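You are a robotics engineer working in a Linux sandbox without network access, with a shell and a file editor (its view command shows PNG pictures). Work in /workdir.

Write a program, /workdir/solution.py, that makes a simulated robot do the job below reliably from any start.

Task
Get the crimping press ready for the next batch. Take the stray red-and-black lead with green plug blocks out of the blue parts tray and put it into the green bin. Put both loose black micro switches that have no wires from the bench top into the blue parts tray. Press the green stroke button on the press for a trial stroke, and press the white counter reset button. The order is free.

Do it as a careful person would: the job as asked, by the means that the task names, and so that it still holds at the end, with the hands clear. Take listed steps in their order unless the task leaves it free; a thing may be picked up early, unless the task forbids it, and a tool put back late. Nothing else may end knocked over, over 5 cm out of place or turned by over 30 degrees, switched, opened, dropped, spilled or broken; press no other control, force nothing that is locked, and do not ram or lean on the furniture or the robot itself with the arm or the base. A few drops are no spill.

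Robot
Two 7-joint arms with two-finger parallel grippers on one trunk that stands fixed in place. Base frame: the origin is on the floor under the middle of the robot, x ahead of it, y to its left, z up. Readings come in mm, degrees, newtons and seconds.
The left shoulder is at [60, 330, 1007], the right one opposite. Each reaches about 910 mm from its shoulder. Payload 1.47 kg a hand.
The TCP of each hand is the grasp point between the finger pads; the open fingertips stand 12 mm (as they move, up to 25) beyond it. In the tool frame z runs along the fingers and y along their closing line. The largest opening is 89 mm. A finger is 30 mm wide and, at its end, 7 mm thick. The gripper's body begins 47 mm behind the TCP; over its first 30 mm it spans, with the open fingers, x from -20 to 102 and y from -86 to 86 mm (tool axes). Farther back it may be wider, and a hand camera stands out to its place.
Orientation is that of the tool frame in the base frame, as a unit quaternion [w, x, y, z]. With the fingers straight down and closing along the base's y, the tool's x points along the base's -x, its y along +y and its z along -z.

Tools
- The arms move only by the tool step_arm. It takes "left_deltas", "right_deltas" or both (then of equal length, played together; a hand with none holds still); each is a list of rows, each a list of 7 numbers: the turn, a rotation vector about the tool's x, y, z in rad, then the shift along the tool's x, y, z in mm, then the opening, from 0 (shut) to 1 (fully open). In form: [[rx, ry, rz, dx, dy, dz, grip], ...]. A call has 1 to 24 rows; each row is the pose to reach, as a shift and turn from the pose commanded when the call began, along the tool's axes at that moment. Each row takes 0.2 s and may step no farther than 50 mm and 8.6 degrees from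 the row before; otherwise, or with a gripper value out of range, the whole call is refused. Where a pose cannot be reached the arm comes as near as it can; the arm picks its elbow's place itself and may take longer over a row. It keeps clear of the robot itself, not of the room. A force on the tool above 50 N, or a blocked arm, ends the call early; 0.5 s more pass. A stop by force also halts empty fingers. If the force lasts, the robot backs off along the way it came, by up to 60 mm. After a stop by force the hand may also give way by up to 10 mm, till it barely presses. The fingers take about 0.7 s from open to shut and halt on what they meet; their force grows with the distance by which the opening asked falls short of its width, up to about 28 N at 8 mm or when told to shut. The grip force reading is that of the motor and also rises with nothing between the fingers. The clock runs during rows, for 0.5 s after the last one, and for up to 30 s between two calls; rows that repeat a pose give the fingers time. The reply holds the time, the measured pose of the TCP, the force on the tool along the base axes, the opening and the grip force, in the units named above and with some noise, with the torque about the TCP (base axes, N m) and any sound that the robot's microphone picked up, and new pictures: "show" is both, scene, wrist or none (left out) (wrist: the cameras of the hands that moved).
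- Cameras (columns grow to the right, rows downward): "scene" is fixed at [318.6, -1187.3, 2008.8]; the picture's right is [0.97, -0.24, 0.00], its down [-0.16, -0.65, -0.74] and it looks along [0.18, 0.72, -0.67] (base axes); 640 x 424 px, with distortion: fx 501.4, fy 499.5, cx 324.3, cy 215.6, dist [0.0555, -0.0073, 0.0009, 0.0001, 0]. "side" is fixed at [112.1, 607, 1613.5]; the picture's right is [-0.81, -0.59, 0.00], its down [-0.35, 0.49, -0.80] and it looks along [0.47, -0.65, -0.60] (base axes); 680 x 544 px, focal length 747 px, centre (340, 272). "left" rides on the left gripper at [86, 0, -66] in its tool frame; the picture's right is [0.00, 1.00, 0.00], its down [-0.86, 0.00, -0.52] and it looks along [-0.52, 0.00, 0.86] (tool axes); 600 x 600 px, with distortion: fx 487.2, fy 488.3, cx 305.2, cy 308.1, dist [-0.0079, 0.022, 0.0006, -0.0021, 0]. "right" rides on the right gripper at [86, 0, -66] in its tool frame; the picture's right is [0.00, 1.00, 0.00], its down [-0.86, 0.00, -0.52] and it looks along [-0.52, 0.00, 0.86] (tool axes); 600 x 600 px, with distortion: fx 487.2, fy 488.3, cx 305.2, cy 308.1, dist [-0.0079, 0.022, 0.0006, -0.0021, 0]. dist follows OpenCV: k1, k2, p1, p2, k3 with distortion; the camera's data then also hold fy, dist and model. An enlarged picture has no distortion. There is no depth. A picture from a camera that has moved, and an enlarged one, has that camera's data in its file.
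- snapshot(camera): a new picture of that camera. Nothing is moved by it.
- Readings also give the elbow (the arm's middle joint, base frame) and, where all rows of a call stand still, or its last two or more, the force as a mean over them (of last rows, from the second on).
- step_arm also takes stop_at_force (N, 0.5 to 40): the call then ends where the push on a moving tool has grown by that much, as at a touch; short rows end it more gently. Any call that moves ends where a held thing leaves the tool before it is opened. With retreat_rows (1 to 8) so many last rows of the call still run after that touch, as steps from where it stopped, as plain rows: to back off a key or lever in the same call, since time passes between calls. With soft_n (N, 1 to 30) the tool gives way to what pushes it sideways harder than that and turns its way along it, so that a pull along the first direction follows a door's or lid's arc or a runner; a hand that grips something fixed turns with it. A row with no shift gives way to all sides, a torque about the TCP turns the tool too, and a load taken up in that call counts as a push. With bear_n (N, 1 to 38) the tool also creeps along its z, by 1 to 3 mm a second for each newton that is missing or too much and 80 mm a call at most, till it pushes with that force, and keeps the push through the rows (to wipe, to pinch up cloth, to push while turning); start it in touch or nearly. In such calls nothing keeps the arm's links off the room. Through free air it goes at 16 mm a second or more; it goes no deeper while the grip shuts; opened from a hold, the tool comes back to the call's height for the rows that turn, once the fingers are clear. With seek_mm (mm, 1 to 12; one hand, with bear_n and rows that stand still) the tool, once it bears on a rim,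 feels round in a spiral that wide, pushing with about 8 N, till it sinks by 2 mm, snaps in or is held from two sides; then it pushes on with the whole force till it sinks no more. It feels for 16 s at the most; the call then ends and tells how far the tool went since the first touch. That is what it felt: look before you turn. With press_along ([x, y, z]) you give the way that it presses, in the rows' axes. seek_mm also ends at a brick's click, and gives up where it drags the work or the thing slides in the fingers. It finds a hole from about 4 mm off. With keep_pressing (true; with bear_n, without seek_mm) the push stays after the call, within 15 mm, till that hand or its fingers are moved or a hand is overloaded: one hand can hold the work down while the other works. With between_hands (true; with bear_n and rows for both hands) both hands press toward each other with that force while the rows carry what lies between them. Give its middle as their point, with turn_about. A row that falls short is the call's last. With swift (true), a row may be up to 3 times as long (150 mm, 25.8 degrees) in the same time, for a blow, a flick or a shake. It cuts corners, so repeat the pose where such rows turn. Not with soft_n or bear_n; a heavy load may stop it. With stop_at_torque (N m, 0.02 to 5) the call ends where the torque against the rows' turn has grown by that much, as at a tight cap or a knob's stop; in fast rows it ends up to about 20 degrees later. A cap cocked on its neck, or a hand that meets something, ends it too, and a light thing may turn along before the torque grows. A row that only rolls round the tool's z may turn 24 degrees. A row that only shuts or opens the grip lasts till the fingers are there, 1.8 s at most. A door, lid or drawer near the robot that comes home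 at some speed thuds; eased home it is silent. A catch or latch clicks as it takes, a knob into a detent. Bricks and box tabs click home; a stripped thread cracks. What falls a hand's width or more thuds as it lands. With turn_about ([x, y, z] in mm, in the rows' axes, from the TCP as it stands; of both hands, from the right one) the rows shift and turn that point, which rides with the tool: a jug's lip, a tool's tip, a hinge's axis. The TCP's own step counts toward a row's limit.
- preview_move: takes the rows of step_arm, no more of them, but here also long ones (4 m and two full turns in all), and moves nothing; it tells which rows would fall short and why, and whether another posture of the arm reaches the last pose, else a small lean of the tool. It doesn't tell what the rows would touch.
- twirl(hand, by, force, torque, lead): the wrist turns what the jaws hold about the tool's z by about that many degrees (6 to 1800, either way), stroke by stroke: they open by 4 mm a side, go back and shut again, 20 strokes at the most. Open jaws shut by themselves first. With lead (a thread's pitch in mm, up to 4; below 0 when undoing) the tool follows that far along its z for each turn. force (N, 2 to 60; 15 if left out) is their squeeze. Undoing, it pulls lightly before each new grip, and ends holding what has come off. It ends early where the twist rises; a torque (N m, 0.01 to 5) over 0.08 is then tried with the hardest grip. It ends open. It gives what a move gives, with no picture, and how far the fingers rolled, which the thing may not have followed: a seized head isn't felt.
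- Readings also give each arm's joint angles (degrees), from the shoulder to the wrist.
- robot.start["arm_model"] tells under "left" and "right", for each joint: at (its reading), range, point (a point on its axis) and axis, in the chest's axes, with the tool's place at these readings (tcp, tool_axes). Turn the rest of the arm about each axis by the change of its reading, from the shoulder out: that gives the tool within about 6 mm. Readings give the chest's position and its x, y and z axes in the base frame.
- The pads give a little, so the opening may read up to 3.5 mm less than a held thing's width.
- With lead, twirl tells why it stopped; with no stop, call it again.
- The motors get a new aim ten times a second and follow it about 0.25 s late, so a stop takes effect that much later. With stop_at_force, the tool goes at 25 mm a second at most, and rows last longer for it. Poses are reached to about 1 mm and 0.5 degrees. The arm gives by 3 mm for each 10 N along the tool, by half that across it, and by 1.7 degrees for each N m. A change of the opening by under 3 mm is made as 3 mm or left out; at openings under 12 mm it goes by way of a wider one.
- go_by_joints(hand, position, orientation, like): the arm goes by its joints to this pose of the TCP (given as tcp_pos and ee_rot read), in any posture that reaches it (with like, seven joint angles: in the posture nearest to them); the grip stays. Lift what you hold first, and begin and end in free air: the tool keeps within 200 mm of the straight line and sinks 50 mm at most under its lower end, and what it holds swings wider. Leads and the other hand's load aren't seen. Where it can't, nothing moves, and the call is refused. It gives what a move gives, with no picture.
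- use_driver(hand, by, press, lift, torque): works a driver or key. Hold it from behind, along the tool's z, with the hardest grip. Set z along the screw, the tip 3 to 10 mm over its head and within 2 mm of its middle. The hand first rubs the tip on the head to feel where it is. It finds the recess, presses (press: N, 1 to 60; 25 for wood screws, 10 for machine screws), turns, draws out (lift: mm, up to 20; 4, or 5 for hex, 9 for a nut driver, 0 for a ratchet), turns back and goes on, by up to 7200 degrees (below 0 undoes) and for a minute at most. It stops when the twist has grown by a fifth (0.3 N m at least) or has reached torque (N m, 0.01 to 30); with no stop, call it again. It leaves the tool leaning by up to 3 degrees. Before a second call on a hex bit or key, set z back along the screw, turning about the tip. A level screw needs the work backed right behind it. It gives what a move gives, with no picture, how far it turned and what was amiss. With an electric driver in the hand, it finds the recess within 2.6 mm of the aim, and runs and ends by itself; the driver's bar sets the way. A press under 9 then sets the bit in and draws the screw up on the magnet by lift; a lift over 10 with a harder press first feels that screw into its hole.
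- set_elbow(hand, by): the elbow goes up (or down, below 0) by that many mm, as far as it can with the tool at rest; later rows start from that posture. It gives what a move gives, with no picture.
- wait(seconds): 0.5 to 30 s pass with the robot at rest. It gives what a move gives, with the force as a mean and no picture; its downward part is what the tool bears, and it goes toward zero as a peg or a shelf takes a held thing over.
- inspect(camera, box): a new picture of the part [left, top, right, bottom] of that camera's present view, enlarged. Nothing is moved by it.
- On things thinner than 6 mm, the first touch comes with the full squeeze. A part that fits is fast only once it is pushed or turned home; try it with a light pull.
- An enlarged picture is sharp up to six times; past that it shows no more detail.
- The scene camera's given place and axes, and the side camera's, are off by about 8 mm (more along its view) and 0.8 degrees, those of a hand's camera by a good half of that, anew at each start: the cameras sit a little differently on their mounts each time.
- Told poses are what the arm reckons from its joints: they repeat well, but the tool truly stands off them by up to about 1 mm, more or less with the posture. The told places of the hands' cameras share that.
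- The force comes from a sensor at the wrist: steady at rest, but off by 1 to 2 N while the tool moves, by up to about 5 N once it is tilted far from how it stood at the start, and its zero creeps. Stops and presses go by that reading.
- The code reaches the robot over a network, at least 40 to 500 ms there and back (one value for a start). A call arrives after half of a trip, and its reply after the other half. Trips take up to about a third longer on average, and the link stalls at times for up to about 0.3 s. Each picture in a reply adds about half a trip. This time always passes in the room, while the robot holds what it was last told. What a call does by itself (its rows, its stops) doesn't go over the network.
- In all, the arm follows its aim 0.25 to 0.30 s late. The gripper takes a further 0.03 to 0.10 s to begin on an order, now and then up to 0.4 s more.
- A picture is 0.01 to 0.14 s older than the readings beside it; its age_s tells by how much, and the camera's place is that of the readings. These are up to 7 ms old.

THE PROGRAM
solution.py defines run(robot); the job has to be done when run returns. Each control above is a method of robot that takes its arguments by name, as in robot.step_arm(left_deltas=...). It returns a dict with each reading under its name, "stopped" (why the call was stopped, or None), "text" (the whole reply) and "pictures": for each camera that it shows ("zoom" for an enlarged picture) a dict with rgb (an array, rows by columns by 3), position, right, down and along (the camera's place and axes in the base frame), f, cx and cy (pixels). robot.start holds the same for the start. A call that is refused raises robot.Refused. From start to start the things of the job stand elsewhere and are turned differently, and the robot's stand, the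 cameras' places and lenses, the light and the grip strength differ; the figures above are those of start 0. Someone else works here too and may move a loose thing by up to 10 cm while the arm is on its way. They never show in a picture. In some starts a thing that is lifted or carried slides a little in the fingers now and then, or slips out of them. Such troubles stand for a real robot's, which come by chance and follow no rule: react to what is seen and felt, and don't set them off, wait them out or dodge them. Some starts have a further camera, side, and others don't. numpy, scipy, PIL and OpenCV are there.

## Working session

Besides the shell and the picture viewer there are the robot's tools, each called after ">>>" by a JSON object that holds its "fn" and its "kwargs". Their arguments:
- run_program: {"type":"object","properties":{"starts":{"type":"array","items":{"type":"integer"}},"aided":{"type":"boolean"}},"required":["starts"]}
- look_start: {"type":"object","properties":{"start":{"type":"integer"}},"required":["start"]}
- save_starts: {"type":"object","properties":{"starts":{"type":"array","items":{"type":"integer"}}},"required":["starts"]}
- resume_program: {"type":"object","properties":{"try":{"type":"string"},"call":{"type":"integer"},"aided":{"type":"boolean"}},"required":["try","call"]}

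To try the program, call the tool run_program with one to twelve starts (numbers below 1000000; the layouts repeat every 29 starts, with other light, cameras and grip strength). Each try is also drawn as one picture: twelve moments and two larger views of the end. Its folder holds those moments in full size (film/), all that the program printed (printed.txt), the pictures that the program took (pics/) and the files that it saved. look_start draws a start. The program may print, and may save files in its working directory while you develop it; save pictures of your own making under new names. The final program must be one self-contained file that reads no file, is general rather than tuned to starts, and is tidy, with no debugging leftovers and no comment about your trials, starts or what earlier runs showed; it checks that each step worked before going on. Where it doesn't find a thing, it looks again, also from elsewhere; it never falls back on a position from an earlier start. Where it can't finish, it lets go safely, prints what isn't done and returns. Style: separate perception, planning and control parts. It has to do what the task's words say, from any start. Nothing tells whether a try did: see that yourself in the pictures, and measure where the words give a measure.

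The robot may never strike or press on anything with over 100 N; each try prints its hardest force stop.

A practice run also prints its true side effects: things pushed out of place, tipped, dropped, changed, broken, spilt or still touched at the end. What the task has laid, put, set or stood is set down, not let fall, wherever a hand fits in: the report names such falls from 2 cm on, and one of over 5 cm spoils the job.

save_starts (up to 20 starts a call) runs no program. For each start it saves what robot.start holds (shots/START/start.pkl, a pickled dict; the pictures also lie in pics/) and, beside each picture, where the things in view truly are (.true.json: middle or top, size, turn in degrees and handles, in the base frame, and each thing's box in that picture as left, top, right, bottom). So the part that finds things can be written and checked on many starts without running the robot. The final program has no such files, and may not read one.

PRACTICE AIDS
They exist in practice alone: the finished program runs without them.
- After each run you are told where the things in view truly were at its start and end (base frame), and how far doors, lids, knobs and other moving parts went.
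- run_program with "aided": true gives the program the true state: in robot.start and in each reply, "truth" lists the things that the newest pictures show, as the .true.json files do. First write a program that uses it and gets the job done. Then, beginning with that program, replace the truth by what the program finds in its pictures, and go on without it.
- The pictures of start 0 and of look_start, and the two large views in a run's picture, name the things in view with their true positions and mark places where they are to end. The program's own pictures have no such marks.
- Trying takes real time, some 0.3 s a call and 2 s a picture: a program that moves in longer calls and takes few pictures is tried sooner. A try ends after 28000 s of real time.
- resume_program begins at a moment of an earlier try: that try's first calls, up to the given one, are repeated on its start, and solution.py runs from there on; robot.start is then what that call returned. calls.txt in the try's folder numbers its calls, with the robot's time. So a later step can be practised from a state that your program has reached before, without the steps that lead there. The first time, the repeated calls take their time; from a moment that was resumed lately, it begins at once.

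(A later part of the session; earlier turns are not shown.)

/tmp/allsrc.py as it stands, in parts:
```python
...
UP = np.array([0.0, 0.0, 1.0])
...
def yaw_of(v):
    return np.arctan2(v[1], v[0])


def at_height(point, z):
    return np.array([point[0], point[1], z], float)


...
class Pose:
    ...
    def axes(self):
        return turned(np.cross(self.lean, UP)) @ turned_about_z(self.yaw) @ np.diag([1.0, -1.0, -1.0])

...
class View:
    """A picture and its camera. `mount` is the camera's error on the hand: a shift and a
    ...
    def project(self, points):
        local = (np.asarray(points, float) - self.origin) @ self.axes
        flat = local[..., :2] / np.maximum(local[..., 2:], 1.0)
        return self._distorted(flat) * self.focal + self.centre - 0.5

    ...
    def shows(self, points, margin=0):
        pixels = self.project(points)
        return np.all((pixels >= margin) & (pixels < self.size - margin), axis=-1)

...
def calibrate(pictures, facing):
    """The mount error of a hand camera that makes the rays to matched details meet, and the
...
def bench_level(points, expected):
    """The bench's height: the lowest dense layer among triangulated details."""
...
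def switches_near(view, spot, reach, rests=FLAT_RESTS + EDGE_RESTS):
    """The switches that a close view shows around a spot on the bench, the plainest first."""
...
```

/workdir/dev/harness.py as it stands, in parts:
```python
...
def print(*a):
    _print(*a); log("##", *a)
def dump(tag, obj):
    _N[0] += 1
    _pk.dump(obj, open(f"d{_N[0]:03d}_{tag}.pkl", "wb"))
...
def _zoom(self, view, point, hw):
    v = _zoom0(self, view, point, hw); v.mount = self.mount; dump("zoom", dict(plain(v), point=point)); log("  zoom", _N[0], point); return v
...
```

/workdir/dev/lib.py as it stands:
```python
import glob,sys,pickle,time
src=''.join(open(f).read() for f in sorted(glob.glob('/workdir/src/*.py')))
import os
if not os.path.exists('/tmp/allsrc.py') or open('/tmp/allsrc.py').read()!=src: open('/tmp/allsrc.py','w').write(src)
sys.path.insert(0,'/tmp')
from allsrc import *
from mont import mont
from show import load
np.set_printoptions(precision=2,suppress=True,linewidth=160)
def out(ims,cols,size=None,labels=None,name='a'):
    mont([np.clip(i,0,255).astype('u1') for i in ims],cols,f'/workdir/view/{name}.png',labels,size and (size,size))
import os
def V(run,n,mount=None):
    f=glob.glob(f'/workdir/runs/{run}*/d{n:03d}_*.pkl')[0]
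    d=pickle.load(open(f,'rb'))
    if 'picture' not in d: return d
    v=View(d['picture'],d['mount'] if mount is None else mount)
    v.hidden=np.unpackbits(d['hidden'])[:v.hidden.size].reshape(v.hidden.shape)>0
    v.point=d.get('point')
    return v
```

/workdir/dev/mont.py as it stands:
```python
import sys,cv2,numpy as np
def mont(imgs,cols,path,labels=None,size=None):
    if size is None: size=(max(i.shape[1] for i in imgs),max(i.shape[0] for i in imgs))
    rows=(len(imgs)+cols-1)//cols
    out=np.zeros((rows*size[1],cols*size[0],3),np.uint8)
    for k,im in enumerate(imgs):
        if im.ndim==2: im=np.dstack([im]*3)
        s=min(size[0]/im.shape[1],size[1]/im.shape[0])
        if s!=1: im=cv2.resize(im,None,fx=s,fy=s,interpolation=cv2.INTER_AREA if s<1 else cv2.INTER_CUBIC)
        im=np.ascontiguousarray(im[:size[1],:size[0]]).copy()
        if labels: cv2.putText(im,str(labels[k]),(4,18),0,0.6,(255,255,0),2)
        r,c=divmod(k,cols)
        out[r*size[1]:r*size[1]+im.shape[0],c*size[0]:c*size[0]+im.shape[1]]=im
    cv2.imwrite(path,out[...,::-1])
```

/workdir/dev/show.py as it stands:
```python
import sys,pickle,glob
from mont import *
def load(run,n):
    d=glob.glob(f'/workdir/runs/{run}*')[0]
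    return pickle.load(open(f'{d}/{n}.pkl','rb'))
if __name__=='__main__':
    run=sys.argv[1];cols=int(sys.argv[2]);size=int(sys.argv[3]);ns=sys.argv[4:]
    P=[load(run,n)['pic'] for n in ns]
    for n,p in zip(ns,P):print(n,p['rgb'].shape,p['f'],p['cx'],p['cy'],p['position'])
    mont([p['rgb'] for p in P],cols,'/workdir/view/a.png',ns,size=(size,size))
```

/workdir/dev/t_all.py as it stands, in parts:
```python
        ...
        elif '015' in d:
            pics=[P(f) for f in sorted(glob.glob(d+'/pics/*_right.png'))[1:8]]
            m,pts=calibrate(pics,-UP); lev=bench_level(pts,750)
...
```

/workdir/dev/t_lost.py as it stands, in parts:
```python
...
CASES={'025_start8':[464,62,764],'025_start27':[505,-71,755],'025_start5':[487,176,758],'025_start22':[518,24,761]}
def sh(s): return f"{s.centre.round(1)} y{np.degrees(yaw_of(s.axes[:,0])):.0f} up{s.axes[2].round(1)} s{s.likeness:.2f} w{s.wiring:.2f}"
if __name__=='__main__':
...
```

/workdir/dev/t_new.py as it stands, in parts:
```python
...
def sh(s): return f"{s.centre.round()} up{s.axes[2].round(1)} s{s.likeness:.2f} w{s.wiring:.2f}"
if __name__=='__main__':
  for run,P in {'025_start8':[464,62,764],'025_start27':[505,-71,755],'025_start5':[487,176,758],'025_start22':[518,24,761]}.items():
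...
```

```bash
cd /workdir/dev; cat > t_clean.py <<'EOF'
from lib import *
import json
from PIL import Image
def pic(f):
    d=json.load(open(f.replace('.png','.json'))); d['rgb']=np.array(Image.open(f).convert('RGB')); return d
def cal(run):
    D=f'/workdir/runs/{run}/pics/'; c=f'/tmp/cal_{run}.pkl'
    if not os.path.exists(c):
        sv=[pic(f) for f in sorted(glob.glob(D+'*_right.png'))[1:8]]
        mount,det=calibrate(sv,-UP); pickle.dump((mount,bench_level(det,750.)),open(c,'wb'))
    return pickle.load(open(c,'rb'))
def sh(s): return f"{s.centre.round(1)} y{np.degrees(yaw_of(s.axes[:,0])):.0f} up{s.axes[2].round(1)} s{s.likeness:.2f} w{s.wiring:.2f}"
def zooms(run,P,margin=110):
    mount,level=cal(run); Q=np.array(P,float)+[0,0,level-750]
    for f in sorted(glob.glob(f'/workdir/runs/{run}/pics/*_zoom.png'),key=lambda f:int(os.path.basename(f).split('_')[0])):
        d=json.load(open(f.replace('.png','.json'))); d['rgb']=np.zeros((600,600,3),'u1')
        if View(d,mount).shows(Q,margin): yield int(os.path.basename(f).split('_')[0]),View(pic(f),mount),Q,level
if __name__=='__main__':
    run,P=sys.argv[1],eval(sys.argv[2]); first=int(sys.argv[3]) if len(sys.argv)>3 else 0
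    ims=[];lab=[]
    for n,v,Q,level in zooms(run,P):
        if n<first: continue
        x,y=v.project(Q).astype(int); ims.append(v.rgb[y-110:y+110,x-110:x+110]*1.3); lab.append(str(n))
        print(n,round(np.degrees(yaw_of(v.origin-Q))),[sh(s) for s in switches_near(v,at_height(Q,level),8)])
        if len(ims)==16: break
    out(ims,4,330,lab)
EOF
timeout 500 python t_clean.py 030_start240 "[436,1,758]"
```

```text
156 162 ['[434.8   0.2 751.2] y-96 up[-0.  -0.4 -0.9] s0.66 w0.04']
161 -39 ['[431.2   1.  747.1] y-84 up[0. 0. 1.] s0.39 w0.02']
182 139 ['[435.2   0.2 751.9] y-102 up[ 0.2 -0.3 -0.9] s0.64 w0.01']
186 139 ['[435.2   0.2 751.9] y-102 up[ 0.2 -0.3 -0.9] s0.63 w0.00']
265 -33 ['[435.6   1.  751. ] y-94 up[-0.  -0.4 -0.9] s0.47 w0.02']
279 -44 ['[430.8   1.4 747.1] y-84 up[0. 0. 1.] s0.38 w0.02']
295 -27 ['[436.    1.8 751. ] y-94 up[-0.  -0.4 -0.9] s0.43 w0.01']
362 68 ['[433.2   0.6 747.2] y-106 up[ 0.  0. -1.] s0.38 w0.11']
365 -38 ['[430.8   1.4 747.1] y-84 up[0. 0. 1.] s0.38 w0.02']
401 83 ['[432.4  -1.  747.2] y-110 up[ 0.  0. -1.] s0.42 w0.34']
451 132 ['[435.2   0.2 751.8] y-102 up[ 0.2 -0.3 -0.9] s0.60 w0.00']
456 -38 ['[430.8   1.  747.1] y-84 up[0. 0. 1.] s0.39 w0.03']
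473 118 ['[434.4  -0.6 747.2] y-102 up[ 0.  0. -1.] s0.59 w0.00']
474 118 ['[434.4  -0.6 747.2] y-102 up[ 0.  0. -1.] s0.60 w0.02']
537 -33 ['[434.8   1.4 751. ] y-94 up[-0.  -0.4 -0.9] s0.46 w0.03']
564 -48 ['[431.6   1.8 747.1] y-86 up[0. 0. 1.] s0.44 w0.02']
```

View /workdir/view/a.png

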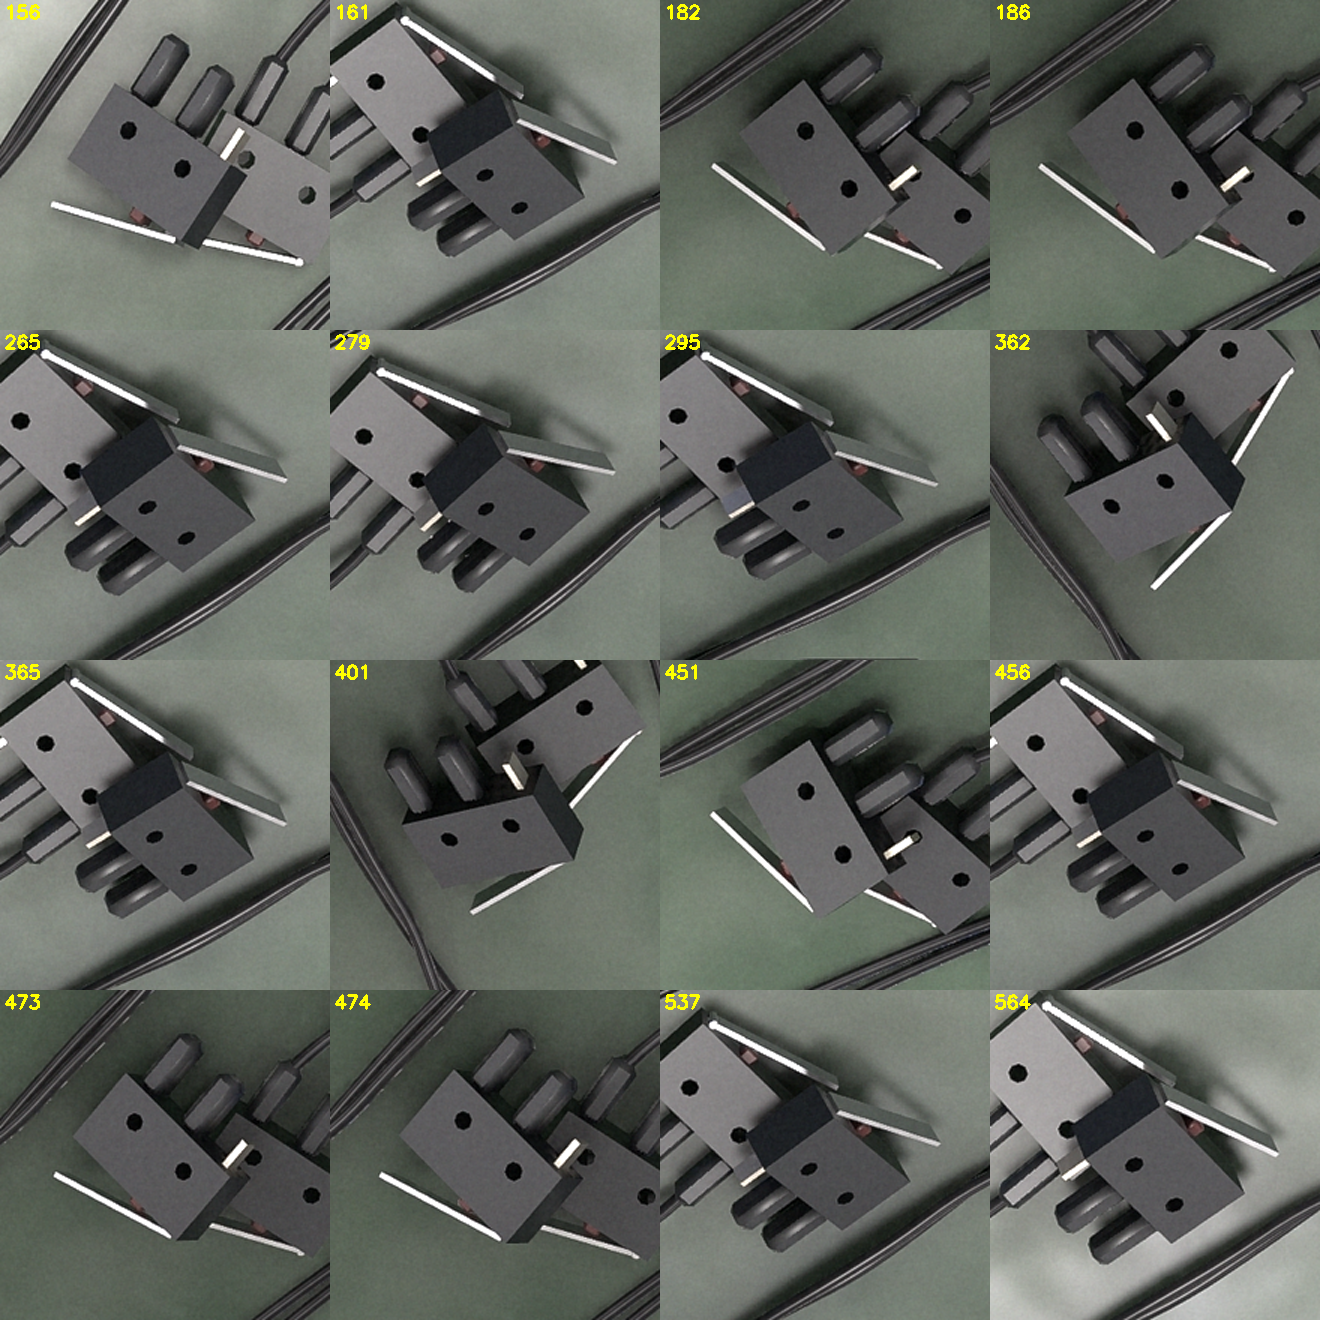

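```bash
cd /workdir; md5sum solution.py; wc -l src/*.py; ls runs | tail -20
```

```text
185238428466cd4495e00c87bcd17694  solution.py
   97 src/10_geometry.py
  111 src/20_models.py
  202 src/30_camera.py
  130 src/40_press.py
  127 src/45_containers.py
  245 src/50_switches.py
  117 src/55_lead.py
  134 src/70_planning.py
  128 src/75_grasps.py
  110 src/80_control.py
   98 src/85_pressjob.py
  383 src/90_benchjob.py
   28 src/99_run.py
 1910 total
025_start22
025_start27
025_start5
025_start8
026_start27
027_start22
028_start22
029_start8
030_start206
030_start209
030_start212
030_start213
030_start215
030_start216
030_start233
030_start237
030_start240
030_start246
030_start253
030_start254
```

```bash
cd /workdir; cat src/50_switches.py
```

```text
# ======================================================================================
# Perception: micro switches
# ======================================================================================

FINE_PITCH = 0.4
FAINT_WIRING, PLAIN_WIRING = 0.35, 0.65
SMALL_TURNS = [turned_about_z(yaw) for yaw in rad(np.arange(-8, 9, 2))]
LEANS = [turned(tilt * heading(way)) for tilt in rad([12, 24]) for way in rad(np.arange(0, 360, 45))]


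def edge_field(rgb, pitch):
    """The edges of an image as two channels: the cosine and sine of twice their direction,
    scaled by how sharp they are. Grey against green counts as much as dark against bright."""
    logs = np.log(rgb.astype(np.float32) + 15)
    tint = logs[..., 1] - (logs[..., 0] + logs[..., 2]) / 2
    doubled, energy = 0, 0.16 ** 2
    for channel, gain, blur in ((logs.mean(-1), 1.0, 0.6), (tint, 2.2, 1.0)):
        smooth = cv2.GaussianBlur(channel, (0, 0), blur)
        dx, dy = (cv2.Sobel(smooth, cv2.CV_32F, *order, scale=gain / (8 * pitch)) for order in ((1, 0), (0, 1)))
        doubled, energy = doubled + np.dstack([dx * dx - dy * dy, 2 * dx * dy]), energy + dx * dx + dy * dy
    return doubled / energy[..., None]


def correlation(edges, model):
    """How well a model's edges fit at each place. The model is first balanced over the
    directions, so that a bundle of parallel wires scores nothing."""
    strength = np.linalg.norm(model, axis=-1, keepdims=True)
    balanced = model - strength * model.sum((0, 1)) / strength.sum()
    return cv2.matchTemplate(edges, balanced, cv2.TM_CCORR) / np.sum(balanced * model)


@lru_cache(maxsize=None)
def switch_faces():
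    """The model's faces as (corners, normal, brightness, holes, middle of their part)."""
    faces = []
    angles = np.linspace(0, 2 * np.pi, 12, endpoint=False)
    ring = HOLE_RADIUS * np.column_stack([np.cos(angles), np.sin(angles), 0 * angles])
    for (middle, size, yaw, brightness), axis, side in product(SWITCH_PARTS, range(3), (1, -1)):
        square = np.roll([(side, 1, 1), (side, 1, -1), (side, -1, -1), (side, -1, 1)], axis, axis=1)
        outline = Placement(np.array(middle), yaw).to_base(square * np.array(size) / 2)
        holes = [ring + [*hole, outline[0, 2]] for hole in SWITCH_HOLES if size is SWITCH_BODY and axis == 2]
        faces.append((outline, side * turned_about_z(yaw)[:, axis], brightness, holes, middle))
    return faces


def drawn_switch(axes, sight):
    """The edges of a switch with the given axes, as laid out on a level plan through its middle
    from the direction `sight`."""
    fine, half = 3, int(SWITCH_RADIUS / FINE_PITCH)
    image = np.full((fine * (2 * half + 1),) * 2 + (3,), (85, 110, 85), np.uint8)
    flatten = axes.T @ np.array([[1.0, 0.0], [0.0, 1.0], -sight[:2] / sight[2]]) * fine / FINE_PITCH
    toward = sight @ axes

    def fill(outline, brightness):
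        cells = np.round(16 * (outline @ flatten + (len(image) - 1) / 2)).astype(np.int32)
        cv2.fillConvexPoly(image, cells, (brightness,) * 3, shift=4)

    def nearness(face):
        x, y, _ = face[4]
        return np.sign(x) * toward[0], y * toward[1]

    facing = [face for face in switch_faces() if face[1] @ toward > 0]
    for outline, normal, brightness, holes, _ in sorted(facing, key=nearness):
        fill(outline, brightness * (0.4 + 0.6 * abs(normal @ axes[2])))
        for hole in holes:
            fill(hole, 10)
    return edge_field(cv2.resize(image, None, fx=1 / fine, fy=1 / fine, interpolation=cv2.INTER_AREA), FINE_PITCH)


@dataclass
class Switch:
    centre: np.ndarray
    axes: np.ndarray
    likeness: float
    wiring: float = 1.0
    is_new: bool = False             # it has come to its place since the first survey

    @property
    def stands_on_edge(self):
        return abs(self.axes[2, 2]) < 0.5

    @property
    def yaw(self):
        """Of a level line along the two faces by which it is best held."""
        return yaw_of(np.cross(UP, self.axes[:, 2 if self.stands_on_edge else 1]))

    @property
    def is_bare(self):
        """One that has fallen may have other wires running under its sleeves."""
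        return self.wiring < (PLAIN_WIRING if self.is_new else FAINT_WIRING)

    @property
    def may_be_loose(self):
        """From one side, shadows or wires behind raised sleeves may pass for wires of its own."""
        return self.likeness > 0.44 and (self.wiring < PLAIN_WIRING or self.stands_on_edge or self.is_new)

    @property
    def leeway(self):
        """How far apart two views may place it. One that has fallen may lie higher, on others."""
        return 11.0 if self.is_new else 6.0

    def agrees_with(self, other):
        """One view tells the yaw better than the lean."""
        turn = Rotation.from_matrix(self.axes @ other.axes.T).as_rotvec()
        return (abs(turn[2]) < rad(12) and np.linalg.norm(turn) < rad(30)
                and np.linalg.norm(self.centre - other.centre) < other.leeway)

    @property
    def points(self):
        return np.vstack([face[0] for face in switch_faces()]) @ self.axes.T + self.centre


def is_loose(sightings):
    """Whether agreeing sightings from different sides are enough to show that a switch has no wires.
    On edge, its sleeves show clear from few sides, and other things pass more easily for it."""
    bare = sum(switch.is_bare for switch in sightings)
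    if sightings[0].stands_on_edge:
        return bare >= 1 and len(sightings) >= 3
    return bare >= 2


def resting_height(axes):
    return max(np.abs(axes[2] @ turned_about_z(yaw)) @ size / 2 - axes[2] @ middle
               for middle, size, yaw, _ in SWITCH_PARTS if middle is not BARE_TERMINAL)


def match_switches(view, spot, reach, poses):
    """For each of the model's poses, its best match within `reach` of a spot on the bench."""
    fields = {}
    for axes in poses:
        height = round(resting_height(axes), 1)
        if height not in fields:
            plan = Plan(spot + height * UP, reach + SWITCH_RADIUS, FINE_PITCH)
            fields[height] = plan, edge_field(view.laid_out(plan), FINE_PITCH) * view.sees(plan.points)[..., None]
        plan, edges = fields[height]
        model = drawn_switch(axes, unit(view.origin - plan.centre))
        scores = correlation(edges, model)
        _, best, _, cell = cv2.minMaxLoc(scores)
        yield Switch(plan.to_base(np.add(cell, len(model) // 2)), axes, best)


def wiring(view, switch):
    """How plainly a wire runs on from the sleeve that shows the least of one: 0 to 1."""
    along, across = np.meshgrid(np.arange(-2.0, 9.0, FINE_PITCH), np.arange(-4.0, 4.1, FINE_PITCH))
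    outward = -switch.axes[:, 0]
    sideways = unit(np.cross(outward, view.origin - switch.centre))
    traces = []
    for tip in SLEEVE_TIPS @ switch.axes.T + switch.centre:
        points = tip + along[..., None] * outward + across[..., None] * sideways
        lengthwise = -edge_field(view.smoothly_sampled(points, FINE_PITCH), FINE_PITCH)[..., 0]
        lengthwise[view.sees(points) == 0] = 1.0
        fan = (np.abs(across) < 1.5 + 0.3 * along) * np.maximum(lengthwise, 0)
        traces.append(fan.max(0)[(along[0] > 1.5) & (along[0] < 5.5)].mean())
    return float(min(traces))


def refined(view, switch, level, reach, turns=SMALL_TURNS):
    """The best match that is shifted and turned only a little from the given one."""
    poses = [turn @ switch.axes for turn in turns]
    return max(match_switches(view, at_height(switch.centre, level), reach, poses), key=lambda match: match.likeness)


def exact_match(view, rough, level):
    """A rough match refined. A switch that lies on a face may lean on a wire or on another switch."""
    plain = refined(view, rough, level, reach=2.0)
    if plain.stands_on_edge:
        return plain
    leaning = refined(view, refined(view, plain, level, reach=4.0, turns=LEANS), level, reach=2.0)
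    return leaning if leaning.likeness > plain.likeness + 0.06 else plain


def switches_near(view, spot, reach, rests=FLAT_RESTS + EDGE_RESTS):
    """The switches that a close view shows around a spot on the bench, the plainest first."""
    poses = [turned_about_z(yaw) @ rest for rest in rests for yaw in rad(np.arange(0, 360, 6))]
    found = []
    for rough in sorted(match_switches(view, spot, reach, poses), key=lambda match: -match.likeness):
        if rough.likeness > 0.33 and all(np.linalg.norm((rough.centre - other.centre)[:2]) > 11 for other in found):
            switch = exact_match(view, rough, spot[2])
            found.append(replace(switch, wiring=wiring(view, switch)))
    return found


def switch_again(view, switch, level):
    """The switch as the view from over it places it, or None if it is gone.
    It is taken to be where it was if the view does not show enough of that place."""
    if view.sees(switch.points[None]).mean() < 0.7:
        return switch
    again = refined(view, switch, level, reach=6.0)
    return again if again.likeness > 0.35 else None


def has_arrived(switch, level, earlier, later):
    """Whether the views of a survey show a switch much more plainly than those of an earlier one."""
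    before, now = (max(refined(view, switch, level, reach=4.0, turns=[np.eye(3)]).likeness for view in views)
                   for views in (earlier, later))
    return bool(now > before + 0.2)


def has_appeared(before, after, spot):
    """Whether two views from one place differ at a spot, as when a switch has been set down there."""
    old, new = (np.log(view.laid_out(Plan(spot, half_width, FINE_PITCH)).mean(-1) + 15)
                for view, half_width in ((before, 11), (after, 8)))
    return cv2.matchTemplate(old, new, cv2.TM_CCOEFF_NORMED).max() < 0.8


def busy_spots(views, cell):
    """Spots on the bench where every view shows edges of many directions, as on a switch.
    Those that lie alone and have no colour come first."""
    plan = Plan(cell.bench.to_base([*np.mean(WORK_AREA, axis=0), 3.0]), 400, 1.0)
    disc = plan.disc(21)
    busy, colour, count = np.full(plan.points.shape[:2], np.inf, np.float32), 0, 0
    for view in views:
        rgb, seen = view.laid_out(plan), cell.bench_view(view).sees(plan.points)
        edges = edge_field(rgb, 0.6) * seen[..., None]
        mixed = averaged(np.linalg.norm(edges, axis=-1), disc) - np.linalg.norm(averaged(edges, disc), axis=-1)
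        whole = averaged(seen, disc) > 0.9
        busy, count = np.where(whole, np.minimum(busy, mixed), busy), count + whole
        colour = np.maximum(colour, averaged((is_red(rgb) | is_plug(rgb)) * seen, disc))
    busy = cv2.GaussianBlur(np.nan_to_num(busy, posinf=0.0), (0, 0), 2.0)
    peaks = (busy > 0.08) & (busy >= cv2.dilate(busy, plan.disc(21))) & cell.is_near_work(plan.points, 0.0)
    doubt = (averaged(busy, plan.disc(71)) + 0.03) / (busy + 1e-3) + 10 * colour + 0.15 * (count < 2)
    return list(plan.points[peaks][np.argsort(doubt[peaks])] - 3 * UP)


class Clutter:
    """What lies on the bench around a switch: wires count a little, other switches a lot."""

    def __init__(self, view, switch, level):
        self.plan = plan = Plan(at_height(switch.centre, level + 3), 55, FINE_PITCH)
        shape = plan.points.shape[:2]
        own = filled_hull(shape, plan.to_cells(view.on_level(view.project(switch.points), plan.centre[2])))
        edges = np.linalg.norm(edge_field(view.laid_out(plan), FINE_PITCH), axis=-1)
        self.wires = edges * view.sees(plan.points) * (cv2.dilate(own, plan.disc(3)) == 0)
        solid = np.zeros(shape, np.uint8)
        for other in switches_near(view, at_height(switch.centre, level), 38, FLAT_RESTS):
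            if np.linalg.norm((other.centre - switch.centre)[:2]) > 12 and other.likeness > 0.38:
                for part in np.split(other.points, len(SWITCH_PARTS)):
                    solid |= filled_hull(shape, plan.to_cells(part))
        self.solid = np.clip(1 - ndimage.distance_transform_edt(1 - solid) * FINE_PITCH / 4, 0, 1) * solid.max()

    def cost(self, points):
        columns, rows = np.clip(np.round(self.plan.to_cells(points)), 0, 2 * self.plan.middle).astype(int).T
        return 10 * self.wires[rows, columns].mean() + 9 * self.solid[rows, columns].max()
```

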